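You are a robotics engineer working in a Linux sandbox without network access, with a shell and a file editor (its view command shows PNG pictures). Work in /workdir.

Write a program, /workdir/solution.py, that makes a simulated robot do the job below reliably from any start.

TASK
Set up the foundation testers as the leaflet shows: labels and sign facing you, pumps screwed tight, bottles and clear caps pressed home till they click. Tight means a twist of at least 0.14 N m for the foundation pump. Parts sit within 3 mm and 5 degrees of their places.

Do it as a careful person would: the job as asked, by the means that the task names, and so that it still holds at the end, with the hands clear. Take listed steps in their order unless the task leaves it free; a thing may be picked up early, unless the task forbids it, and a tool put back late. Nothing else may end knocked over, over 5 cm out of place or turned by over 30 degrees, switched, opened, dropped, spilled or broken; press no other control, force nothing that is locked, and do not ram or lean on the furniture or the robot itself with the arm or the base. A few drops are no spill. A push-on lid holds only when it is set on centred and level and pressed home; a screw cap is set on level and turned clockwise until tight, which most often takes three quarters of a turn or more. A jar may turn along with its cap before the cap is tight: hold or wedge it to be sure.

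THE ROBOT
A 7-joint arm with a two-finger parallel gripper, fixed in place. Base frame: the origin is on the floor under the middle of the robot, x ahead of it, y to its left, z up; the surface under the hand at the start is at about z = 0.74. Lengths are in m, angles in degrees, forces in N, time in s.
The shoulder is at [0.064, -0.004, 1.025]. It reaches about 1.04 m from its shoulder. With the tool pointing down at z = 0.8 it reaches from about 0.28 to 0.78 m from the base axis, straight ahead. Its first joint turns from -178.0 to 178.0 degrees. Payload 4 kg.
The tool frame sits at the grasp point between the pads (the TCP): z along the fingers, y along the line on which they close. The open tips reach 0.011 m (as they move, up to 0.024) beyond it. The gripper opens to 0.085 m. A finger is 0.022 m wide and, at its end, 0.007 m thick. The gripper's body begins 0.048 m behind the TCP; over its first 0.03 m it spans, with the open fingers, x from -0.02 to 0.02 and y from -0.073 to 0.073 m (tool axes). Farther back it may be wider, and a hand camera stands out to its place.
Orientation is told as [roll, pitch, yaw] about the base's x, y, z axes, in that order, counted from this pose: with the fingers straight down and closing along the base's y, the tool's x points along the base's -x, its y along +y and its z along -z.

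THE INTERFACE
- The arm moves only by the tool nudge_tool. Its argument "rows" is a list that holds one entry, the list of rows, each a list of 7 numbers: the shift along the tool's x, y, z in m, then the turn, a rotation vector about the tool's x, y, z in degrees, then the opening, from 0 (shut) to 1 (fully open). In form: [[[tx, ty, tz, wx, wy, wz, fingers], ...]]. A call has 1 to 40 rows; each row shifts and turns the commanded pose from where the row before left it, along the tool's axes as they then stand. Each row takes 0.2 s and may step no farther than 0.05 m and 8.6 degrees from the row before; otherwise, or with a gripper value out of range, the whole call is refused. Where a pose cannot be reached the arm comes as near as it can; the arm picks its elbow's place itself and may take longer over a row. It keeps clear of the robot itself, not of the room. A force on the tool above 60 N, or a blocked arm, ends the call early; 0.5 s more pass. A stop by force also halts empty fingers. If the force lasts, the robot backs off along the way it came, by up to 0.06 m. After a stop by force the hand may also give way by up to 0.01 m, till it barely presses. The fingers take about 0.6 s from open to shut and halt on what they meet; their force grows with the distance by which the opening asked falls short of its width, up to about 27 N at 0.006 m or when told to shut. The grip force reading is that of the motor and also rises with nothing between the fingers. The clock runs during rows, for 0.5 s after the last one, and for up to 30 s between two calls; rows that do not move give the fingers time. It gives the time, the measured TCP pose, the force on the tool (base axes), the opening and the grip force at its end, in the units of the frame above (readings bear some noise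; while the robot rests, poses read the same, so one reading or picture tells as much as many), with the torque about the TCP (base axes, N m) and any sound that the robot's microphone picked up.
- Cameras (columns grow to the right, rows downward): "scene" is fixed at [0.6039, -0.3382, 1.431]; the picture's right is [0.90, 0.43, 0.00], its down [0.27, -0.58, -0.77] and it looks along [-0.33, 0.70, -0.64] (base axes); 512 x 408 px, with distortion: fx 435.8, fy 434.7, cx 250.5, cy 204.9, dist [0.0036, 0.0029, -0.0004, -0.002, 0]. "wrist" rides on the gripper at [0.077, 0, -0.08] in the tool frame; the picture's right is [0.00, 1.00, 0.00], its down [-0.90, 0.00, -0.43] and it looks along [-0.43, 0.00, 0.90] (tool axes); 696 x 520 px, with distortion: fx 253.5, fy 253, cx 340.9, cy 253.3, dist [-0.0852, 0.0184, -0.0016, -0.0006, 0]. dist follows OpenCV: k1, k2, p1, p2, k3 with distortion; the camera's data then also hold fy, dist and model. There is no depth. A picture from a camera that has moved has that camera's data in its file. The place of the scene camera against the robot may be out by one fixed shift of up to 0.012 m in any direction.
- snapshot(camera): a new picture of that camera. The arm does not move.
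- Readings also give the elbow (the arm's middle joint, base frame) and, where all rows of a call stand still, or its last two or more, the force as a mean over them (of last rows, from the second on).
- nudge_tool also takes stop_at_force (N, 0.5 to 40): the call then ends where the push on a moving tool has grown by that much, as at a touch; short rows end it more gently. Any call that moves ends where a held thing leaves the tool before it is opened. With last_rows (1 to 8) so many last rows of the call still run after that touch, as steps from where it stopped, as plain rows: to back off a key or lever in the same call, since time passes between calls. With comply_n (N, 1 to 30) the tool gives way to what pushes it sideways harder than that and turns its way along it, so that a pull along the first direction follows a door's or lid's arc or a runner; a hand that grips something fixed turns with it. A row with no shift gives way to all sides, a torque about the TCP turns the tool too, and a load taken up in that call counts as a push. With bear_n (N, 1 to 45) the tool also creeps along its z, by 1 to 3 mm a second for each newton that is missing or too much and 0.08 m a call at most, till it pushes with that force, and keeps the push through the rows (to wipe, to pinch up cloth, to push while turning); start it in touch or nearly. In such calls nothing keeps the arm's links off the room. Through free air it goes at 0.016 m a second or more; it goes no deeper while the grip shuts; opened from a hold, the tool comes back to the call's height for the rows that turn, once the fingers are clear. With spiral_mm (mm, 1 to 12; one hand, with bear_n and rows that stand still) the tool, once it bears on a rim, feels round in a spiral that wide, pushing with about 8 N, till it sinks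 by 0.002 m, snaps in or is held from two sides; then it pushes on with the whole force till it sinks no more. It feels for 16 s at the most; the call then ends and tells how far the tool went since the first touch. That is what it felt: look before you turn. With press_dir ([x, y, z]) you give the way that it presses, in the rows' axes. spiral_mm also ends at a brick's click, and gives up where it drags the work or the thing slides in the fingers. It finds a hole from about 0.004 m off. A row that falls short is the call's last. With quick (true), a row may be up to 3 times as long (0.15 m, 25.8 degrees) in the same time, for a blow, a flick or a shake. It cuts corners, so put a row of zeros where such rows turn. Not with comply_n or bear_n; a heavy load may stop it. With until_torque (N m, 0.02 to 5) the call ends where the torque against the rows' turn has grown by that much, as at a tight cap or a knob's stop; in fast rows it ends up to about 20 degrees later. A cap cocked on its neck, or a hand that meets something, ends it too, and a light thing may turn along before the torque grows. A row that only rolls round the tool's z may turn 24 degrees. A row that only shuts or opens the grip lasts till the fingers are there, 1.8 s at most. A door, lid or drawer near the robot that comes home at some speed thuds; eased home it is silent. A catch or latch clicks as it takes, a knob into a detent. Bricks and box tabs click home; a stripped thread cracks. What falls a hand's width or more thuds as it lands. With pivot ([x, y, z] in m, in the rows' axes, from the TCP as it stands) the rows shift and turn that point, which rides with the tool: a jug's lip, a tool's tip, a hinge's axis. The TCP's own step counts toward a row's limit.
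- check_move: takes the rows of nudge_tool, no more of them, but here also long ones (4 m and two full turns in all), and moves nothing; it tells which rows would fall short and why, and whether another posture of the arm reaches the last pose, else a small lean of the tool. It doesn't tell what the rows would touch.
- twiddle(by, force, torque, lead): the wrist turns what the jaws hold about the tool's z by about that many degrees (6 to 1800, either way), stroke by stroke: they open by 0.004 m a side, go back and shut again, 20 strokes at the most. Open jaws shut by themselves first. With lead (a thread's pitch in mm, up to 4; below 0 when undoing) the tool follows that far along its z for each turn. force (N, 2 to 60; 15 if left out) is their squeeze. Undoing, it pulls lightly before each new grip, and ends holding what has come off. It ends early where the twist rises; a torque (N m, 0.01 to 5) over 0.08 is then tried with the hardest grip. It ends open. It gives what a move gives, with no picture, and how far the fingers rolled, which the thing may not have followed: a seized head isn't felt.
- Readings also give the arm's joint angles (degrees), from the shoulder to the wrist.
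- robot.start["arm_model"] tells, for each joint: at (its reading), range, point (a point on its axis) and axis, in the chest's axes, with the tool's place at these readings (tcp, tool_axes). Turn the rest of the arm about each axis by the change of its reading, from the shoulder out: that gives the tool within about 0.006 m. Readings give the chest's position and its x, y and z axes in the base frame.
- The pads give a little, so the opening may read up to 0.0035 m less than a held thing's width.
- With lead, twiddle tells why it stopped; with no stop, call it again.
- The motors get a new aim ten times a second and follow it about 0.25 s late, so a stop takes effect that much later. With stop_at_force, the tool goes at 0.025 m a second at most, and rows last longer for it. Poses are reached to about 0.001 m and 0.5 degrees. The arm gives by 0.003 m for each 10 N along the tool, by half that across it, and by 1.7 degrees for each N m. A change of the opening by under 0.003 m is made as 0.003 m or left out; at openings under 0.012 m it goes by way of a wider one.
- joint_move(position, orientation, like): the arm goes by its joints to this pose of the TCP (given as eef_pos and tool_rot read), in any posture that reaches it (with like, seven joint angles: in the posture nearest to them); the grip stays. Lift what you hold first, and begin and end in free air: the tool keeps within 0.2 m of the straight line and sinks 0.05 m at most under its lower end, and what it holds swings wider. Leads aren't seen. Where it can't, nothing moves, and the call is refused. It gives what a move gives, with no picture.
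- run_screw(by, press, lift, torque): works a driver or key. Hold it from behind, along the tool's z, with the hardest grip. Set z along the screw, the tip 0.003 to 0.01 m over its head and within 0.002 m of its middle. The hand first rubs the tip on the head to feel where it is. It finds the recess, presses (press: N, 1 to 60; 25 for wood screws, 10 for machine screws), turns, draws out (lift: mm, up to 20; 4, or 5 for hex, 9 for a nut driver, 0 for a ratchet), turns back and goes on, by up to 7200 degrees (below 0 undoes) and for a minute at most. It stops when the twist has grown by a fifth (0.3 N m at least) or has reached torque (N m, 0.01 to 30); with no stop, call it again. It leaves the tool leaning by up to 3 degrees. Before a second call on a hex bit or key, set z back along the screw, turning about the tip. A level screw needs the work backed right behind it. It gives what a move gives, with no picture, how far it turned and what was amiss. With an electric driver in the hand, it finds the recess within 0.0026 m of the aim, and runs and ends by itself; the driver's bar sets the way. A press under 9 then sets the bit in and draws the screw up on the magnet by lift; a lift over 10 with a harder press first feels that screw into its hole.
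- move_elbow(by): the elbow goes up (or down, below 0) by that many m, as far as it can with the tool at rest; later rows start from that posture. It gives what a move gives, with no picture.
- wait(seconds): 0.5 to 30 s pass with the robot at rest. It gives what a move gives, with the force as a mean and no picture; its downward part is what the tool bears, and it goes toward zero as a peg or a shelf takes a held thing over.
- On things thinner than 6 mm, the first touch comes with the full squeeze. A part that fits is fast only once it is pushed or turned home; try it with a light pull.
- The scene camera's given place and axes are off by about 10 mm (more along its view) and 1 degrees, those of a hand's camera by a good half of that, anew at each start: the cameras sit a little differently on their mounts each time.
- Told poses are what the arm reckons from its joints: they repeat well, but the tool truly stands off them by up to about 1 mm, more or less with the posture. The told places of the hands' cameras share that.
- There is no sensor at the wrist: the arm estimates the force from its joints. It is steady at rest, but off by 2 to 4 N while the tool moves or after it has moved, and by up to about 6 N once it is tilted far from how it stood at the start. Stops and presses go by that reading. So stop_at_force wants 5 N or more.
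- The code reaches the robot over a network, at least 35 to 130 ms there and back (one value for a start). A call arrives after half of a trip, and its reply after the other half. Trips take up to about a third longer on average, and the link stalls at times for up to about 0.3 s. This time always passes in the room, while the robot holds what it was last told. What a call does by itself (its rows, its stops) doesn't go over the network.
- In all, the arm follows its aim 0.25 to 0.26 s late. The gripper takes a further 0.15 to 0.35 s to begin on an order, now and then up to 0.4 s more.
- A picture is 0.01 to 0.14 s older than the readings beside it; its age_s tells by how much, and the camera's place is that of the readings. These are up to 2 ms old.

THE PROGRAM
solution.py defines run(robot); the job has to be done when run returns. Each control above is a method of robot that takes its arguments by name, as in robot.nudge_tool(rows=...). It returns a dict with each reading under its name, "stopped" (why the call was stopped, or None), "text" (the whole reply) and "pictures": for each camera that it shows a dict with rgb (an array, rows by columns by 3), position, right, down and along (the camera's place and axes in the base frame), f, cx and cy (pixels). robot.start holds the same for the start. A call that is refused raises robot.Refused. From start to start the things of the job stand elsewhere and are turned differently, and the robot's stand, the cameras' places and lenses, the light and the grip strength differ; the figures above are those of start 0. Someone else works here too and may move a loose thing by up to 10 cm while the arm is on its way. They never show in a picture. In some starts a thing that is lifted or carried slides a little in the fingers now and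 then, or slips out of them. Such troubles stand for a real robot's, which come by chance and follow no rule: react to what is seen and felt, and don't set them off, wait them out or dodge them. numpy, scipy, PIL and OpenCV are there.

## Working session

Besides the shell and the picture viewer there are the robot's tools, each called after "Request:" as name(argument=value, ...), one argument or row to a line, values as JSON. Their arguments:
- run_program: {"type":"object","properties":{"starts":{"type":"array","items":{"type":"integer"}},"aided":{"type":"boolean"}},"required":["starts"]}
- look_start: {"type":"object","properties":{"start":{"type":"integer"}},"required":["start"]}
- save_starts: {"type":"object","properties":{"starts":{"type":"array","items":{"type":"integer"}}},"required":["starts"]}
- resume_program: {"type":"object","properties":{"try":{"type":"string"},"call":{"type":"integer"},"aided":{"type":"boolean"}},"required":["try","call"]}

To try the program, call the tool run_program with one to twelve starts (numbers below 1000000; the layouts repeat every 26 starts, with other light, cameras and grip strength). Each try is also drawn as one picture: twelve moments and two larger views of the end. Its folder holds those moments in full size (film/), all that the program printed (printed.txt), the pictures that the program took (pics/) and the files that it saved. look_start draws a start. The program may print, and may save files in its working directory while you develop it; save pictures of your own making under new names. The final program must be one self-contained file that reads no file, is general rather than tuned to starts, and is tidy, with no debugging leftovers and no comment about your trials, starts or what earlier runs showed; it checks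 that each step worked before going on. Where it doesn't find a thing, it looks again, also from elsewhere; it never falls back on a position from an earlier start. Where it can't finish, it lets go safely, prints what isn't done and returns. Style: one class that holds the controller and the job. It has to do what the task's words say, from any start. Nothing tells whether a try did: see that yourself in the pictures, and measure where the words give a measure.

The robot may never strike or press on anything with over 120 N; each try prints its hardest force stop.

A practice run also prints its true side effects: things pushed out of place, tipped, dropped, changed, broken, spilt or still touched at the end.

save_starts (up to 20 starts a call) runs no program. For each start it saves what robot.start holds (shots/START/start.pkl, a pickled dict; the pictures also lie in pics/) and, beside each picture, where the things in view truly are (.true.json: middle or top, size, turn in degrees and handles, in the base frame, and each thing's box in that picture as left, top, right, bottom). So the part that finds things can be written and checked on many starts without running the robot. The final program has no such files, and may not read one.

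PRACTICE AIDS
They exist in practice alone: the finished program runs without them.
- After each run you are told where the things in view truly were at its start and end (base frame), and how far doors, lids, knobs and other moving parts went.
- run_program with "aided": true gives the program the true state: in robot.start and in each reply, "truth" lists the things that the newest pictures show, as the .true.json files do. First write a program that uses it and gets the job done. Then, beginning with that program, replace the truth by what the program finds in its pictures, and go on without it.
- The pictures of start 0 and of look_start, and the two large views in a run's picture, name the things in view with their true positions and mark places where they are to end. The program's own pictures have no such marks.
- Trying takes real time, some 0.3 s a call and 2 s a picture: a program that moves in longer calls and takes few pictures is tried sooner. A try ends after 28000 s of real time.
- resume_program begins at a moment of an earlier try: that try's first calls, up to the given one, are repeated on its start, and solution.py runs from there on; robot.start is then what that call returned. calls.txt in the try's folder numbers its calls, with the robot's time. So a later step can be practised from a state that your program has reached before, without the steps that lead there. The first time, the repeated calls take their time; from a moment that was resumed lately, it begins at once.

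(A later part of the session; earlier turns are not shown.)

View /workdir/v/a.png

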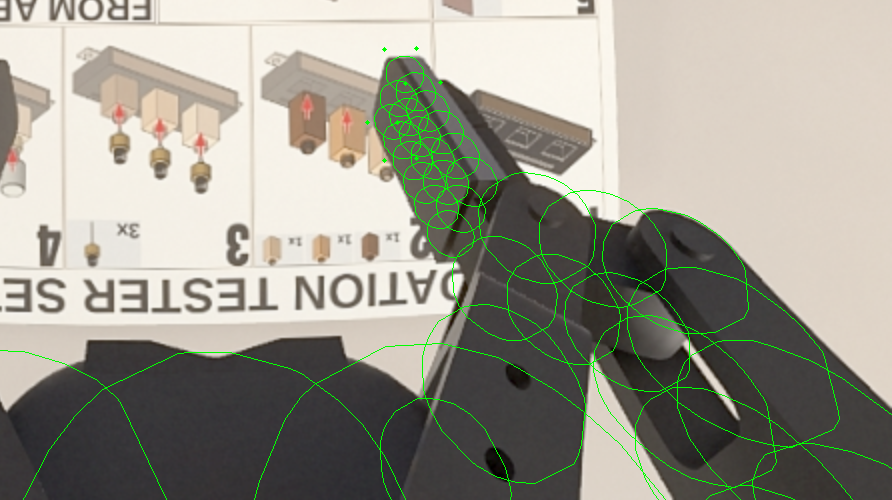

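```bash
cd /workdir; ls; wc -l src/*; cat src/a_head.py
```

```text
ba.py
cal008.pkl
cam.py
coarse.py
corr0.npy
dev.py
explore1.py
explore2.py
explore3.py
fit0.py
fit1.py
mont.py
ortho.py
p1.py
pics
runs
shots
solution.py
src
start0
start0.pkl
survey.py
t.py
t2.py
tray0.npy
v
  148 src/a_head.py
  267 src/c_motion.py
  124 src/d_plan.py
   17 src/z_truth.py
  556 total
"""Set up the foundation testers: bottles into the tray, pumps on, clear caps on, sign in."""
from itertools import permutations, product
from types import SimpleNamespace as Record

import cv2
import numpy as np
from scipy.ndimage import gaussian_filter1d, map_coordinates
from scipy.optimize import least_squares
from scipy.spatial.transform import Rotation

TABLE_Z = 0.74
UP = np.array([0.0, 0.0, 1.0])

# The hand. Lengths are in m, angles in degrees.
FINGERS_DOWN = np.diag([-1.0, 1.0, -1.0])
FULL_OPENING = 0.085
TIP = 0.0238                    # how far the nearly shut tips reach beyond the TCP
CAMERA = np.array([0.077, 0.0, -0.08])
JOINT_AXES = ((2, 1), (1, 1), (2, -1), (1, 1), (2, -1), (1, 1), (2, -1))
ELBOW_SWINGS = (0, -20, 20, -40, 40, -60, 60)

# Each thing is a stack of pieces on its own z: (from, to, half x, half y); half y None is round.
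SHAPES = {
    "bottle": ((0, 0.0665, 0.018, 0.018), (0.0665, 0.081, 0.009, None)),
    "pump": ((0, 0.043, 0.002, None), (0.043, 0.053, 0.004, None),
             (0.053, 0.073, 0.013, None), (0.073, 0.090, 0.0083, None)),
    "cap": ((0, 0.041, 0.016, None),),
    "tray": ((0, 0.030, 0.0428, 0.1047),),
    "rack": ((0, 0.062, 0.085, 0.030),),
    "rest": ((0, 0.026, 0.026, 0.090),),
    "sign": ((0, 0.160, 0.0015, 0.080),),
}
RADIUS = {"bottle": 0.018, "pump": 0.013, "cap": 0.016}
LENGTH = {"bottle": 0.081, "pump": 0.090, "cap": 0.041}
COLLAR = 0.053                  # the collar's lower rim above the end of the dip tube

# The tray's frame: origin under its middle, x away from the robot, y to the left.
POCKETS = {"ivory": (-0.011, 0.066), "honey": (-0.011, 0.0), "mocha": (-0.011, -0.066)}
SLOT_X = 0.031
RACK_HOLES = (-0.055, 0.0, 0.055)
RACK_SPOTS = (-0.055, -0.028, 0.0, 0.028, 0.055)

# Grips on a lying part: (height on the part, width there, rolls about its axis, cost).
# The first one serves to stand it up, the others only to get it out of a tight spot.
HOLDS = {
    "bottle": ((0.050, 0.036, (0,), 0), (0.033, 0.036, (0, 8, -8), 0), (0.014, 0.036, (0, 8, -8), 1),
               (0.080, 0.018, (0, 15, -15, 28, -28), 3)),
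    "pump": ((0.065, 0.026, (0, 10, -10), 0), (0.063, 0.026, (0, 18, -18), 0),
             (0.028, 0.004, (0, 15, -15, 28, -28), 3), (0.086, 0.019, (0, 12, -12, 22, -22), 4)),
    "cap": ((0.026, 0.032, (0, 10, -10), 0), (0.020, 0.032, (0, 12, -12, 22, -22), 0)),
}
# Grips from above on a standing part: (height of the finger tips on the part, width there).
TOP_HOLDS = {"bottle": (0.040, 0.036), "pump": (0.056, 0.026), "cap": (0.018, 0.032)}
RISES = (0, 0.012, 0.028, 0.048, 0.07)


def turn(axis, degrees):
    """Rotation matrices about x, y or z (0, 1, 2), for one angle or an array of them."""
    angle = np.radians(degrees)
    i, j = (axis + 1) % 3, (axis + 2) % 3
    matrix = np.zeros(np.shape(angle) + (3, 3))
    matrix[..., axis, axis] = 1
    matrix[..., i, i] = matrix[..., j, j] = np.cos(angle)
    matrix[..., j, i] = np.sin(angle)
    matrix[..., i, j] = -np.sin(angle)
    return matrix


def apply(matrix, vector):
    return np.einsum("...ij,...j->...i", matrix, vector)


def unit(vector):
    return vector / np.maximum(np.linalg.norm(vector, axis=-1, keepdims=True), 1e-12)


def wrap(degrees, period=360):
    return (degrees + period / 2) % period - period / 2


def bearing(vector):
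    return np.degrees(np.arctan2(vector[..., 1], vector[..., 0]))


def angle_between(first, second):
    return np.degrees(Rotation.from_matrix(first.T @ second).magnitude())


def lying(heading):
    """The axes of a part that lies with its top toward this heading: x is then down."""
    return turn(2, heading) @ turn(1, 90)


def thing(kind, pos, rot, shape=None):
    return Record(kind=kind, pos=np.array(pos, float), rot=rot, shape=shape or SHAPES[kind])


def middle(item):
    return item.pos + item.rot[:, 2] * item.shape[-1][1] / 2


def distance_to(item, points):
    """The signed distance of points from a thing's surface."""
    local = (points - item.pos) @ item.rot
    nearest = np.inf
    for low, high, half_x, half_y in item.shape:
        along = np.abs(local[..., 2] - (low + high) / 2) - (high - low) / 2
        if half_y is None:
            sides = [np.hypot(local[..., 0], local[..., 1]) - half_x, along]
        else:
            sides = [np.abs(local[..., 0]) - half_x, np.abs(local[..., 1]) - half_y, along]
        outside = np.sqrt(sum(np.maximum(side, 0) ** 2 for side in sides))
        nearest = np.minimum(nearest, outside + np.minimum(np.maximum.reduce(sides), 0))
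    return nearest


def corners(piece, count=24):
    """Points whose convex hull is one piece of a thing, in the thing's frame."""
    low, high, half_x, half_y = piece
    if half_y is None:
        angles = np.arange(count) * 2 * np.pi / count
        ring = half_x * np.c_[np.cos(angles), np.sin(angles)]
    else:
        ring = np.array([(1, 1), (-1, 1), (-1, -1), (1, -1)]) * (half_x, half_y)
    return np.array([(x, y, z) for z in (low, high) for x, y in ring])


def hand_balls(opening):
    """Balls (x, y, z, radius) in the tool frame that cover the fingers, and the rest of the hand."""
    half = opening / 2
    tip = np.sqrt(0.05715 ** 2 - (half - 0.0049) ** 2) - 0.032
    pad = [(x, half + 0.004, tip - z, 0.004)
           for x in (-0.007, 0, 0.007) for z in (0.004, 0.010, 0.016, 0.022, 0.028, 0.034)]
    pad += [(x, half + y, tip - z, 0) for x in (-0.011, 0.011) for y in (0, 0.0075) for z in (0, 0.012)]
    links = [(x, half + y, tip - z, 0.008) for x in (-0.008, 0.008)
             for y, z in ((0.009, 0.044), (0.017, 0.048), (0.025, 0.052))]
    knuckle = np.array([0.0555 + 0.22 * min(half, 0.03), -0.064 - 0.54 * half])
    outer = np.linspace((half + 0.025, tip - 0.052), knuckle, 6)[1:]
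    links += [(x, y, z, 0.009) for x in (-0.006, 0.006) for y, z in outer]
    links += [(x, (half + 0.021) / 2, (tip - 0.122) / 2, 0.008) for x in (-0.012, 0.012)]
    side = np.array(pad + links)
    body = [(0, y, -0.069, 0.022) for y in (-0.025, 0, 0.025)]
    body += [(0, 0, -0.108, 0.044), (0, 0, -0.135, 0.046), (0, 0, -0.31, 0.065)]
    body += [(0, 0, z, 0.052) for z in (-0.17, -0.205, -0.24, -0.275)]
    body += [(0.08, y, -0.09, 0.028) for y in (-0.01, 0.01)] + [(0.055, 0, -0.11, 0.025)]
    body += [(0.062, y, -0.16, 0.028) for y in (-0.03, 0, 0.03)]
    return np.vstack([side, side * (1, -1, 1, 1)]), np.array(body)
```

```bash
cd /workdir; cat src/c_motion.py; cat src/d_plan.py; cat src/z_truth.py; cat solution.py
```

```text
class TesterJob:
    """The arm's controller, what it knows of the table, and the job."""

    def __init__(self, robot):
        self.robot = robot
        self.take_reading(robot.start)
        self.aim_pos, self.aim_rot = self.pos.copy(), self.rot.copy()
        self.opening = FULL_OPENING
        self.learn_arm(robot.start)
        self.mount_error = np.zeros(6)
        self.tray = self.rack = self.rest = self.sign = None
        self.surroundings = []
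        self.loose = []
        self.fitted = []
        self.load = None

    # ---------------------------------------------------------------- kinematics

    def learn_arm(self, start):
        """Fold the arm's model back to zero angles, where its axes lie along y and z."""
        model = start["arm_model"]
        self.limits = np.array(model["range"])
        chest_rot, chest = np.array(start["chest axes"]).T, np.array(start["chest position"])
        points = np.array(model["point"] + [model["tcp"]]) @ chest_rot.T + chest
        self.root = points[0]
        self.links = []
        rot = np.eye(3)
        for joint, (axis, sense) in enumerate(JOINT_AXES):
            rot = rot @ turn(axis, sense * model["at"][joint])
            self.links.append(rot.T @ (points[joint + 1] - points[joint]))
        self.flange = rot.T @ self.rot

    def forward(self, angles):
        """The tool's position and axes, and the joints' places, for joint angles (..., 7)."""
        rot = np.eye(3)
        places = [np.broadcast_to(self.root, angles.shape[:-1] + (3,))]
        for joint, (axis, sense) in enumerate(JOINT_AXES):
            rot = rot @ turn(axis, sense * angles[..., joint])
            places.append(places[-1] + rot @ self.links[joint])
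        return places[-1], rot @ self.flange, places

    def inverse(self, pos, rot):
        """Joint angles (..., postures, 7) for tool poses; NaN where a posture cannot reach."""
        links = self.links
        hand = (rot @ self.flange.T)[..., None, :, :]
        wrist = pos[..., None, :] - hand @ (links[5] + links[6]) - self.root - links[0] * UP
        swing = np.array(ELBOW_SWINGS, float)
        upper, lower = links[1] * (1, 0, 1) + links[2], links[3] + links[4]
        offset = links[0][1] + links[1][1]
        sideways = offset + upper[1] + lower[1]
        lengths = np.hypot(upper[0], upper[2]), np.hypot(lower[0], lower[2])
        skew = np.degrees(np.arctan2(lower[0], lower[2]) - np.arctan2(upper[0], upper[2]))
        with np.errstate(invalid="ignore"):
            for _ in range(2):
                span = (wrist ** 2).sum(-1) + offset ** 2 - 2 * offset * sideways - (upper[1] + lower[1]) ** 2
                cosine = (span - lengths[0] ** 2 - lengths[1] ** 2) / (2 * lengths[0] * lengths[1])
                bend = np.degrees(np.arccos(cosine)) - skew
                arm = apply(turn(2, -swing), upper + turn(1, bend) @ lower)
                sideways = offset + arm[..., 1]
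            ahead = np.sqrt(wrist[..., 0] ** 2 + wrist[..., 1] ** 2 - sideways ** 2)
            slew = bearing(wrist) - np.degrees(np.arctan2(sideways, ahead))
            lift = np.degrees(np.arctan2(ahead, wrist[..., 2]) - np.arctan2(arm[..., 0], arm[..., 2]))
            forearm = turn(2, slew) @ turn(1, lift) @ turn(2, -swing) @ turn(1, bend)
            left = np.swapaxes(forearm, -1, -2) @ hand
            roll = -bearing(left[..., :, 2])
            pitch = np.degrees(np.arccos(np.clip(left[..., 2, 2], -1, 1)))
            spin = -np.degrees(np.arctan2(left[..., 2, 1], -left[..., 2, 0]))
            angles = np.stack([slew, lift, swing + 0 * slew, bend, roll, pitch, spin], -1)
            flipped = angles * (1, 1, 1, 1, 1, -1, 1) + (0, 0, 0, 0, 180, 0, 180)
            return wrap(np.concatenate([angles, flipped], -2))

    def strain(self, angles):
        """How awkward postures are: near a joint's limit, a straight wrist or a swung elbow."""
        room = np.minimum(angles - self.limits[:, 0], self.limits[:, 1] - angles)
        least = np.array([10, 6, 10, 5, 10, 5, 10])
        cost = (np.clip(1 - (room - least) / 20, 0, 1) ** 2).sum(-1) * 2
        cost += 3 * np.clip(1 - np.abs(angles[..., 5]) / 25, 0, 1)
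        cost += 3 * np.clip(1 - (angles[..., 3] - 12) / 20, 0, 1)
        cost += np.abs(angles[..., 2]) / 50 + np.abs(angles[..., 4]) / 200
        return np.where((room > least).all(-1) & (angles[..., 3] > 12), cost, np.inf)

    # ---------------------------------------------------------------- keeping clear

    def obstacles(self, *leaving_out):
        items = [self.tray, self.rack, self.rest, self.sign] + self.surroundings + self.loose + self.fitted
        skipped = leaving_out + (self.load and self.load.item,)
        return [item for item in items if item is not None and not any(item is other for other in skipped)]

    @staticmethod
    def gap(centres, radii, obstacles):
        """The least distance from the obstacles of each set of balls (sets, balls, 3)."""
        least = np.full(len(centres), 0.05)
        low, high = (centres - radii[:, None]).min(1), (centres + radii[:, None]).max(1)
        for item in obstacles:
            hull = np.vstack([corners(piece, 8) for piece in item.shape]) @ item.rot.T + item.pos
            near = ((low < hull.max(0) + 0.05) & (high > hull.min(0) - 0.05)).all(1)
            if near.any():
                least[near] = np.minimum(least[near], (distance_to(item, centres[near]) - radii).min(1))
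        return least

    def ball_gap(self, pos, rot, balls, obstacles, floor=0.0):
        """The gap that balls which ride with the tool leave to the obstacles and the table."""
        centres = pos[:, None] + np.einsum("nij,bj->nbi", rot, balls[:, :3])
        height = (centres[..., 2] - balls[:, 3]).min(1) - TABLE_Z
        return np.minimum(self.gap(centres, balls[:, 3], obstacles), height + floor)

    def arm_gap(self, angles, obstacles):
        places = self.forward(angles)[2]
        shares = np.linspace(0, 1, 6)[:, None]
        centres = places[3][:, None] * shares + places[5][:, None] * (1 - shares)
        height = centres[..., 2].min(1) - 0.055 - TABLE_Z
        return np.minimum(self.gap(centres, np.full(6, 0.055), obstacles), height)

    @staticmethod
    def load_balls(load):
        """Balls in the tool frame that cover a held thing."""
        balls = []
        for low, high, half_x, half_y in load.item.shape:
            radius = max(0.01, half_x * (1.4 if half_y else 1))
            reach = max(0, (half_y or 0) - radius)
            balls += [(0, y, z, radius) for z in np.linspace(low + 0.004, high - 0.004, 5)
                      for y in np.unique(np.linspace(-reach, reach, 9))]
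        balls = np.array(balls)
        return np.c_[balls[:, :3] @ load.rot.T + load.pos, balls[:, 3]]

    def rate(self, pos, rot, rises, opening, obstacles):
        """Rate tool poses that are reached straight from above, by way of these heights.

        Gives each pose's cost (inf if it cannot be done) and the posture at its highest point.
        """
        path = pos[:, None] + np.multiply.outer(rises, UP)
        angles = self.inverse(path[:, [0, -1]], rot[:, None])
        with np.errstate(invalid="ignore"):
            costs = self.strain(angles).max(1) + np.abs(angles[:, 1] - self.angles).max(-1) / 400
            costs[~(np.abs(angles[:, 0] - angles[:, 1]).max(-1) < 40)] = np.inf
        best = costs.argmin(1)
        index = np.arange(len(pos))
        cost, angles = costs[index, best], angles[index, :, best]
        fingers, body = hand_balls(opening)
        gap = np.full(len(pos), 0.05)
        for step in range(len(rises)):
            live = np.isfinite(cost) & (gap > 0.001)
            if live.any():
                at = path[live, step], rot[live]
                gap[live] = np.minimum.reduce([
                    gap[live], self.ball_gap(*at, fingers, obstacles, floor=0.02),
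                    self.ball_gap(*at, body, obstacles) + 0.002])
        live = np.isfinite(cost) & (gap > 0.001)
        if live.any():
            gap[live] = np.minimum(gap[live], self.arm_gap(angles[live, 0], obstacles) - 0.01)
        cost = cost + 6 * np.clip(1 - gap / 0.012, 0, 1) ** 2
        return np.where(gap > 0.001, cost, np.inf), angles[:, 1]

    # ---------------------------------------------------------------- moving

    def take_reading(self, reply):
        self.reply = reply
        self.pos = np.array(reply["eef_pos"])
        self.rot = Rotation.from_euler("xyz", reply["tool_rot"], degrees=True).as_matrix() @ FINGERS_DOWN
        self.angles = np.array(reply["joint angles"])
        self.width = reply["width"]
        self.force = np.array(reply["contact_force"])
        return reply

    def send(self, rows, **options):
        """Run rows; after a stop or a press the aim is where the tool stands."""
        rows = [[float(value) for value in row] + [self.opening / FULL_OPENING] for row in rows]
        for first in range(0, len(rows), 40):
            reply = self.take_reading(self.robot.nudge_tool(rows=[rows[first:first + 40]], **options))
            if reply["stopped"] or "bear_n" in options:
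                self.aim_pos, self.aim_rot = self.pos.copy(), self.rot.copy()
                break
        return reply

    def move(self, pos, rot=None, step=0.03, **options):
        """Go in a straight line."""
        rot = self.aim_rot if rot is None else rot
        twist = Rotation.from_matrix(self.aim_rot.T @ rot).as_rotvec(degrees=True)
        shift = pos - self.aim_pos
        count = int(max(1, np.ceil(np.linalg.norm(shift) / step), np.ceil(np.linalg.norm(twist) / 8)))
        rows = []
        for row in range(count):
            axes = self.aim_rot @ Rotation.from_rotvec(twist * row / count, degrees=True).as_matrix()
            rows.append(np.r_[axes.T @ shift, twist] / count)
        self.aim_pos, self.aim_rot = np.array(pos), rot
        return self.send(rows, **options)

    def rise(self, height, **options):
        return self.move(self.aim_pos + height * UP, **options)

    def settle(self, pos, rot=None, within=0.0004):
        """Go to a pose, then take out what the joints' friction leaves over."""
        self.move(pos, rot, step=0.015)
        for _ in range(4):
            miss = (pos - self.pos) * (1, 1, 0)
            if np.linalg.norm(miss) < within or np.linalg.norm(miss) > 0.004:
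                break
            self.move(self.aim_pos + 0.7 * miss)

    def set_opening(self, opening):
        self.opening = float(np.clip(opening, 0, FULL_OPENING))
        self.send([np.zeros(6)] * 2)

    def is_clear(self, waypoints):
        """Whether going by the joints through these postures keeps clear of everything."""
        path = np.vstack([np.linspace(a, b, 2 + int(np.abs(b - a).max() / 3))
                          for a, b in zip(waypoints, waypoints[1:])])
        pos, rot, _ = self.forward(path)
        balls = np.vstack(hand_balls(max(self.opening, self.width)))
        if self.load:
            balls = np.vstack([balls, self.load_balls(self.load)])
        obstacles = self.obstacles()
        gap = np.minimum(self.ball_gap(pos, rot, balls, obstacles), self.arm_gap(path, obstacles))
        from_start, to_end = (np.linalg.norm(pos - pos[end], axis=1) for end in (0, -1))
        wanted = np.minimum.reduce([gap[0] - 0.003 + 0.2 * from_start, gap[-1] - 0.003 + 0.2 * to_end])
        return (gap >= np.minimum(wanted, 0.02)).all()

    def raised(self, angles, height):
        """A posture like this one with the tool higher, drawn in where the reach asks for it."""
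        if not height:
            return angles
        pos, rot, _ = self.forward(angles)
        inward = unit((self.root - pos) * (1, 1, 0))
        for shift in (0, 0.04, -0.04, 0.08):
            options = self.inverse(pos + height * UP + shift * inward, rot)
            change = np.where(np.isfinite(self.strain(options)), np.abs(options - angles).max(-1), np.inf)
            if change.min() < 60:
                return options[change.argmin()]
        return None

    def route(self, goal):
        """Postures that lead from here to the goal posture, as low as is safe."""
        heights = (0, 0.03, 0.06, 0.1, 0.15, 0.2)
        for here, there, between in sorted(product(heights, heights, (0, 0.06, 0.15)), key=sum):
            first, last = self.raised(self.angles, here), self.raised(goal, there)
            if first is None or last is None:
                continue
            halfway = self.raised((first + last) / 2, between)
            if halfway is None:
                continue
            stops = [self.angles] + [first] * (here > 0) + [halfway] * (between > 0) + [last] * (there > 0) + [goal]
            if self.is_clear(stops):
                return stops
        return None

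    def travel(self, pos, rot, posture):
        """Go through free air to a pose, ending in the given posture."""
        stops = self.route(posture)
        if stops is None:
            raise RuntimeError("no clear way for the arm")
        legs = []
        for a, b in zip(stops, stops[1:]):
            count = int(np.ceil(max(np.abs(b - a)[:6].max() / 40, abs(b[6] - a[6]) / 120, 0.01)))
            legs += list(np.linspace(a, b, count + 1)[1:])
        for angles in legs:
            self.aim_pos, self.aim_rot = (pos, rot) if angles is legs[-1] else self.forward(angles)[:2]
            told = Rotation.from_matrix(self.aim_rot @ FINGERS_DOWN).as_euler("xyz", degrees=True)
            try:
                self.take_reading(self.robot.joint_move(
                    position=self.aim_pos.tolist(), orientation=told.tolist(), like=angles.tolist()))
            except self.robot.Refused as refusal:
                self.aim_pos, self.aim_rot = self.pos.copy(), self.rot.copy()
                raise RuntimeError(f"the arm refused a move: {refusal}")
            if self.reply["stopped"]:
                self.aim_pos, self.aim_rot = self.pos.copy(), self.rot.copy()
                raise RuntimeError(f"the arm was stopped on its way: {self.reply['stopped']}")

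    # ---------------------------------------------------------------- choosing grips and places

    def at(self, x, y, z=0.0):
        """A point given in the tray's frame."""
        return self.tray.pos + self.tray.rot @ (x, y, z)

    @staticmethod
    def lying_grip(part_pos, part_rot, hold, opening, lean, roll, spin):
        """The tool's poses on lying parts, leaning toward their top, and how deep the tips go."""
        frame = turn(2, bearing(part_rot[..., 2]))
        rot = frame @ turn(0, roll) @ turn(1, lean) @ turn(2, spin) @ FINGERS_DOWN
        point = part_pos + part_rot[..., 2] * hold
        lean, roll = np.radians(lean), np.radians(roll)
        room = point[..., 2] - TABLE_Z - 0.0025 - (opening / 2 + 0.008) * np.abs(np.sin(roll))
        depth = np.minimum((room / np.cos(roll) - 0.011 * np.abs(np.sin(lean))) / np.cos(lean), 0.012)
        return point + (depth - TIP)[..., None] * rot[..., 2], rot, depth

    def grips(self, part, holds, leans):
< truncated 15 characters >ways to take a lying part, best first."""
        found = []
        obstacles = self.obstacles()
        for (hold, width, rolls, extra), slack in product(holds, (0.02, 0.011, 0.006)):
            lean, roll, spin = np.array(list(product(leans, rolls, (0, 180))), float).T
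            opening = max(width + slack, 0.013)
            pos, rot, depth = self.lying_grip(part.pos, part.rot, hold, opening, lean, roll, spin)
            cost, postures = self.rate(pos, rot, RISES, opening, obstacles)
            shut = self.ball_gap(pos, rot, hand_balls(width)[0], [part], floor=1.0)
            cost += extra + np.abs(roll) / 12 + np.clip(0.006 - depth, 0, 1) * 300
            for i in np.flatnonzero(np.isfinite(cost) & (depth > 0.0025) & (shut > -0.002)):
                found.append(Record(cost=cost[i], pos=pos[i], rot=rot[i], posture=postures[i], lean=lean[i],
                                    hold=hold, width=width, opening=opening))
        return sorted(found, key=lambda grip: grip.cost)

    def top_grip(self, part, spins, depth=None):
        """The best way to take a standing part from above, with the tool's x at one of these turns."""
        height, width = TOP_HOLDS[part.kind]
        rot = turn(2, np.array(spins, float)) @ turn(2, 180) @ FINGERS_DOWN
        pos = np.tile(part.pos + (height + TIP) * UP, (len(rot), 1))
        found = []
        for slack in (0.02, 0.011, 0.006):
            cost, postures = self.rate(pos, rot, RISES, width + slack, self.obstacles())
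            found += [Record(cost=cost[i], pos=pos[i], rot=rot[i], posture=postures[i], lean=0,
                             hold=height, width=width, opening=width + slack)
                      for i in np.flatnonzero(np.isfinite(cost))]
        return sorted(found, key=lambda grip: grip.cost)

    @staticmethod
    def in_hand(part, pos, rot):
        """Where a part sits in the frame of a tool at this pose."""
        return Record(item=part, pos=rot.T @ (part.pos - pos), rot=rot.T @ part.rot)

    def best_release(self, load, part_pos, part_rot, opening, rises=RISES, extra=0.0):
        """Of these poses for a held part, the one that the hand reaches best, or None."""
        rot = part_rot @ load.rot.T
        pos = part_pos - rot @ load.pos
        cost, postures = self.rate(pos, rot, rises, opening, self.obstacles(load.item))
        cost = cost + extra
        if not np.isfinite(cost).any():
            return None
        i = cost.argmin()
        return Record(cost=cost[i], pos=pos[i], rot=rot[i], posture=postures[i], opening=opening,
                      part_pos=part_pos[i], part_rot=part_rot[i], hover=rises[-1])

    def stand_release(self, load, width):
        """Where and how to stand a held part on the pump rack."""
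        pump = load.item.kind == "pump"
        along = RACK_HOLES if pump else RACK_SPOTS
        top = self.rack.shape[0][1]
        places = [self.rack.pos + self.rack.rot @ (x, 0, top - COLLAR * pump) for x in along]
        places = [place for place in places
                  if all(np.linalg.norm((middle(other) - place)[:2]) > 0.05 for other in self.loose
                         if other is not load.item and middle(other)[2] > TABLE_Z + 0.045)]
        if not places:
            return None
        spins = np.arange(0, 360, 15.0)
        return self.best_release(load, np.repeat(places, len(spins), 0), np.tile(turn(2, spins), (len(places), 1, 1)),
                                 width + 0.018, rises=RISES if pump else RISES[:-1])

    def plan_righting(self, part):
        """A leaning grip on a lying part from which the hand can also stand it up, or None."""
        best = None
        releases = {}
        for grip in self.grips(part, HOLDS[part.kind][:1], (30, 37, 45, 52, 60)):
            load = self.in_hand(part, grip.pos, grip.rot)
            key = grip.lean, load.rot[0, 2] > 0
            if key not in releases:
                releases[key] = self.stand_release(load, grip.width)
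            if releases[key]:
                grip.cost += releases[key].cost + abs(grip.lean - 45) / 20
                if best is None or grip.cost < best.cost:
                    best = grip
        return best

    def open_places(self, part):
        """Lying poses on the open table where a leaning grip on this part would be easy."""
        x, y, heading = np.array(list(product(np.arange(-0.17, -0.07, 0.03), np.arange(-0.15, 0.26, 0.03),
                                              range(0, 360, 20)))).T
        rot = lying(heading)
        centre = self.tray.pos + np.c_[x, y, np.full(len(x), RADIUS[part.kind])] @ self.tray.rot.T
        pos = centre - rot[..., 2] * LENGTH[part.kind] / 2
        obstacles = self.obstacles(part)
        spine = np.c_[np.zeros((5, 2)), np.linspace(0, LENGTH[part.kind], 5), np.full(5, RADIUS[part.kind])]
        room = self.ball_gap(pos, rot, spine, obstacles, floor=1.0)
        pos, rot, room = pos[room > 0.008], rot[room > 0.008], room[room > 0.008]
        hold, width = HOLDS[part.kind][0][:2]
        grip_pos, grip_rot, _ = self.lying_grip(pos, rot, hold, width + 0.02, 45.0, 0.0, 0.0)
        cost = self.rate(grip_pos, grip_rot, RISES, width + 0.02, obstacles)[0]
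        cost += 2 * np.clip(1 - room / 0.03, 0, 1) + 2 * np.linalg.norm(pos - part.pos, axis=1)
        order = [i for i in np.argsort(cost)[:80] if np.isfinite(cost[i])]
        return pos[order], rot[order], cost[order]

    def plan_shift(self, part):
        """A grip on a lying part and a release that lays it down in the open, or None."""
        grips = self.grips(part, HOLDS[part.kind], (0, 12, -12, 25, -25, 37, -37, 50, -50))
        pos, rot, extra = self.open_places(part)
        best = None
        for grip in sorted(grips, key=lambda grip: grip.cost + abs(grip.lean) / 40)[:6 if len(pos) else 0]:
            release = self.best_release(self.in_hand(part, grip.pos, grip.rot), pos, rot, grip.opening, extra=extra)
            if release:
                total = grip.cost + abs(grip.lean) / 40 + release.cost / 2
                if best is None or total < best[0]:
                    best = total, grip, release
        return best and best[1:]

def truth_world(J,things,rack=None,flip=()):
    T={t['name']:t for t in things}
    rk=rack or T['pump rack']; S=turn(2,rk['yaw']+90.)
    J.rack=thing('rack',np.r_[rk['centre'][:2],0.74],S)
    J.tray=thing('tray',J.rack.pos+S@[0.0362,0.2355,0],S)
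    sg=T['tester sign']; G=turn(2,sg['yaw']+90.)
    J.sign=thing('sign',np.r_[sg['centre'][:2],0.744],G); J.rest=thing('rest',np.r_[sg['centre'][:2],0.74],G)
    lf=T.get('leaflet'); foot=(S.T@(lf['centre']-J.tray.pos))*[1,1,0]-[0.0965,0,0] if lf else np.array([0.152,0,0])
    J.surroundings=[thing('leaflet',J.at(*foot)+S@turn(1,27.)@[0.05,0,0],S@turn(1,27.),((0,0.30,0.05,0.21),)),
                    thing('next',J.at(0.1,-0.6),S,((0,0.19,0.4,0.2),))]
    J.loose=[]
    for i,t in enumerate(things):
        k={'bottle':'bottle','pump':'pump','cap':'cap'}.get(t['name'].split()[-1])
        if k:
            h=t['yaw']+(-90 if k=='pump' else 0)+(180 if i in flip and k!='bottle' else 0); R=lying(float(h))
            p=thing(k,np.r_[t['centre'][:2],0.74+RADIUS[k]]-R[:,2]*LENGTH[k]/2,R); p.name=t['name']; J.loose.append(p)
import numpy as np, cv2, pickle
from scipy.spatial.transform import Rotation as Rot
R0=np.diag([-1.,1,-1])
def Rz(a): return Rot.from_euler('z',a,degrees=True).as_matrix()
def Ry(a): return Rot.from_euler('y',a,degrees=True).as_matrix()
def Rx(a): return Rot.from_euler('x',a,degrees=True).as_matrix()
def toR(rpy): return Rot.from_euler('xyz',rpy,degrees=True).as_matrix()@R0
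def torpy(R): return Rot.from_matrix(R@R0).as_euler('xyz',degrees=True)
class Arm:
    def __init__(s,robot):
        s.r=robot; s.take(robot.start); s.g=1.0; s.n=0
    def take(s,o):
        s.o=o; s.p=np.array(o['eef_pos']); s.R=toR(o['tool_rot']); return o
    def rows(s,p,R,g=None,step=0.04,rs=8.0,p0=None,R0_=None):
        p0=s.p if p0 is None else p0; Ra=s.R if R0_ is None else R0_
        g=s.g if g is None else g
        w=Rot.from_matrix(Ra.T@R).as_rotvec(degrees=True)
        n=int(max(1,np.ceil(np.linalg.norm(p-p0)/step),np.ceil(np.linalg.norm(w)/rs)))
        out=[];Rc=Ra.copy()
        for i in range(n):
            out.append([*(Rc.T@(p-p0)/n),*(w/n),g]); Rc=Rc@Rot.from_rotvec(w/n,degrees=True).as_matrix()
        return [[float(x) for x in r] for r in out]
    def go(s,p,R=None,g=None,step=0.04,rs=8.0,**k):
        p=np.array(p,float); R=s.R if R is None else R
        if g is not None: s.g=g
        rows=s.rows(p,R,None,step,rs)
        for i in range(0,len(rows),40):
            o=s.take(s.r.nudge_tool(rows=[rows[i:i+40]],**k))
        print('go',np.round(p,4),'err',np.round((s.p-p)*1000,1),np.round(Rot.from_matrix(s.R@R.T).as_rotvec(degrees=True),1),'F',o['contact_force'],'w',o['width'],o['stopped'],o['joint angles'],'t',o['t'])
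        return o
    def snap(s,name,cam='wrist'):
        o=s.r.snapshot(camera=cam); P=o['pictures'][cam]
        pickle.dump(dict(pic=P,p=s.p,R=s.R,truth=o.get('truth')),open(name+'.pkl','wb'))
        cv2.imwrite(name+'.png',P['rgb'][:,:,::-1]); return P
class Kin:
    def __init__(s,start):
        m=start['arm_model']; s.at=np.array(m['at']); s.lim=np.array(m['range'])
        C=np.array(start['chest axes']).T; c=np.array(start['chest position'])
        s.pt=np.array(m['point'])@C.T+c; s.ax=np.array(m['axis'])@C.T; s.ax/=np.linalg.norm(s.ax,axis=1)[:,None]
        s.tcp=C@np.array(m['tcp'])+c; s.tR=toR(start['tool_rot'])
    def fk(s,q):
        q=np.atleast_2d(q); n=len(q); R=np.tile(np.eye(3),(n,1,1)); t=np.zeros((n,3)); P=[];A=[]
        for j in range(7):
            P.append(R@s.pt[j]+t); A.append(R@s.ax[j])
            D=Rot.from_rotvec(np.radians(q[:,j]-s.at[j])[:,None]*s.ax[j]).as_matrix()
            t=t+(R@(s.pt[j]-D@s.pt[j])[...,None])[...,0]; R=R@D
        return R@s.tcp+t,R@s.tR,np.stack(P,1),np.stack(A,1)
    def ik(s,p,R,q3s=(0,),margin=12):
        az=np.degrees(np.arctan2(p[1],p[0]-0.06))
        q=np.array([[az,30,a,85,b,c,d] for a in q3s for b,c in ((0,60),(90,40),(-90,40),(90,-40),(-90,-40)) for d in (-120,0,120)],float)
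        for i in range(25):
            pp,RR,P,A=s.fk(q)
            e=np.hstack([p-pp,0.3*Rot.from_matrix(R@RR.transpose(0,2,1)).as_rotvec()])
            J=np.concatenate([np.cross(A,pp[:,None]-P),0.3*A],2).transpose(0,2,1); J[:,:,2]=0
            d=(J.transpose(0,2,1)@np.linalg.solve(J@J.transpose(0,2,1)+1e-4*np.eye(6),e[...,None]))[...,0]
            d*=np.minimum(1,0.5/(np.abs(d).max(1)+1e-9))[:,None]
            q=(q+np.degrees(d)+180)%360-180
        ok=(np.linalg.norm(e,axis=1)<1e-3)&(q>s.lim[:,0]+margin).all(1)&(q<s.lim[:,1]-margin).all(1)
        q=q[ok]; _,i=np.unique(np.round(q/3),axis=0,return_index=True); return q[i]
def jm(a,k,p,R,q3s=(0,-20,20,-40,40)):
    Q=k.ik(np.array(p),R,q3s)
    if not len(Q): print('no ik',p); return None
    c=np.abs(Q[:,2])+0.5*np.abs(Q[:,4])+0.05*np.abs(Q-a.o['joint angles']).sum(1); q=Q[c.argmin()]
    try: o=a.take(a.r.joint_move(position=[float(x) for x in p],orientation=[float(x) for x in torpy(R)],like=[float(x) for x in q]))
    except a.r.Refused as e: print('refused',e); return None
    print('jm err',np.round((a.p-p)*1000,1),np.round(Rot.from_matrix(a.R@R.T).as_rotvec(degrees=True),1),np.round(q,0),o['joint angles'],o['t'],o['stopped'])
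    return o
class A2:
    def __init__(s,robot):
        s.r=robot; s.k=Kin(robot.start if 'arm_model' in robot.start else pickle.load(open('/workdir/start0.pkl','rb'))); s.take(robot.start); s.cp=s.p.copy(); s.cR=s.R.copy(); s.g=min(1,robot.start['width']/0.085)
    def take(s,o):
        s.o=o; s.p=np.array(o['eef_pos']); s.R=toR(o['tool_rot']); return o
    def show(s,tag):
        o=s.o; extra=[l for l in o['text'].split('\n') if not l.startswith(('t:','eef','tool_rot','contact_f','wrist_t','width','gripper_f','joint','elbow','chest'))]
        print(tag,'t',o['t'],np.round(s.p,4),'err',np.round((s.p-s.cp)*1000,1),np.round(Rot.from_matrix(s.R@s.cR.T).as_rotvec(degrees=True),1),'F',o['contact_force'],'T',o['wrist_torque'],'w',o['width'],o['gripper_force'],extra)
    def go(s,p,R=None,step=0.04,rs=8.0,tag='go',**k):
        p=np.array(p,float); R=s.cR if R is None else R
        rows=Arm.rows(s,p,R,s.g,step,rs,s.cp,s.cR)
        for i in range(0,len(rows),40):
            o=s.take(s.r.nudge_tool(rows=[rows[i:i+40]],**k))
        s.cp,s.cR=p,R; s.show(tag)
        if o['stopped'] or 'bear_n' in k: s.cp,s.cR=s.p.copy(),s.R.copy()
        return o
    def still(s,n=1,tag='still',**k):
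        o=s.take(s.r.nudge_tool(rows=[[[0,0,0,0,0,0,s.g]]*n],**k)); s.show(tag)
        if o['stopped'] or 'bear_n' in k: s.cp,s.cR=s.p.copy(),s.R.copy()
    def grip(s,w): s.g=float(w/0.085); s.still(1,'grip')
    def jm(s,p,R):
        Q=s.k.ik(np.array(p),R,(0,-20,20,-40,40))
        c=np.abs(Q[:,2])+0.2*np.abs(Q[:,4])+0.15*np.abs(Q-s.o['joint angles']).sum(1)+2*np.maximum(0,25-abs(Q[:,5])); q=Q[c.argmin()]
        s.take(s.r.joint_move(position=[float(x) for x in p],orientation=[float(x) for x in torpy(R)],like=[float(x) for x in q]))
        s.cp,s.cR=np.array(p,float),R; s.show('jm %s'%np.round(q))
    def snap(s,name,cam='wrist',who=None):
        o=s.r.snapshot(camera=cam); P=o['pictures'][cam]
        pickle.dump(dict(pic=P,p=s.p,R=s.R,truth=o.get('truth')),open(name+'.pkl','wb'))
        cv2.imwrite(name+'.png',P['rgb'][:,:,::-1])
        L=[t for t in o.get('truth',[]) if who and who in t['name']]
        L.sort(key=lambda t:np.linalg.norm(s.p-t['centre']))
        if L: print('   ',name,{k:v for k,v in L[0].items() if k not in('box','size')}); return L[0]
Z=np.array([0,0,1.])
def hd(a): return np.array([np.cos(np.radians(a)),np.sin(np.radians(a)),0])
def lean(az,al,side=1):
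    """tool leaning toward azimuth az by al; side=1 camera up"""
    d=hd(az); c,s_=np.cos(np.radians(al)),np.sin(np.radians(al)); z=-c*Z-s_*d; x=side*(s_*Z-c*d); return np.c_[x,np.cross(z,x),z]
def run(robot):
    a=A2(robot)
    S=Rz(45); O=np.array([0.5518,0.1697,0.74]); W=lambda x,y,z:O+S@np.array([x,y,z])
    TR=lambda x,y,z:W(0.0354+x,0.2364+y,z)
    c=np.array([0.232,0.346,0.758]); az=57
    g=c+hd(az)*0.012; R=lean(az,45); back=0.016
    p=g-back*R[:,2]
    a.grip(0.06)
    a.jm(p+0.1*Z,R); a.snap('b0',who='honey'); a.go(p-0.04*R[:,2]); a.go(p,step=0.01); a.snap('b1',who='honey'); a.grip(0); a.snap('b2',who='honey')
    a.go(p+0.15*Z); a.snap('b3',who='honey')
    R2=lean(120,45,-1); g2=W(-0.03,0,0.062+0.0405+0.012); p2=g2-back*R2[:,2]
    a.jm(p2+0.06*Z,R2); a.snap('b4',who='honey'); a.snap('b4s','scene')
    a.go(p2+0.006*Z); a.go(p2-0.006*Z,step=0.002,stop_at_force=6); a.still(3); a.snap('b5',who='honey'); a.grip(0.06); a.snap('b6',who='honey')
    a.go(a.cp-0.05*R2[:,2]); a.snap('b7',who='honey'); a.go(a.cp+0.08*Z); a.grip(0.085)
    top=W(-0.03,0,0.062+0.081)
    for i,az in enumerate((30,120,-60,-135)):
        a.jm(top+0.02*Z,lean(az+180,0)); t=a.snap('b8_%d'%i,who='honey')
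```

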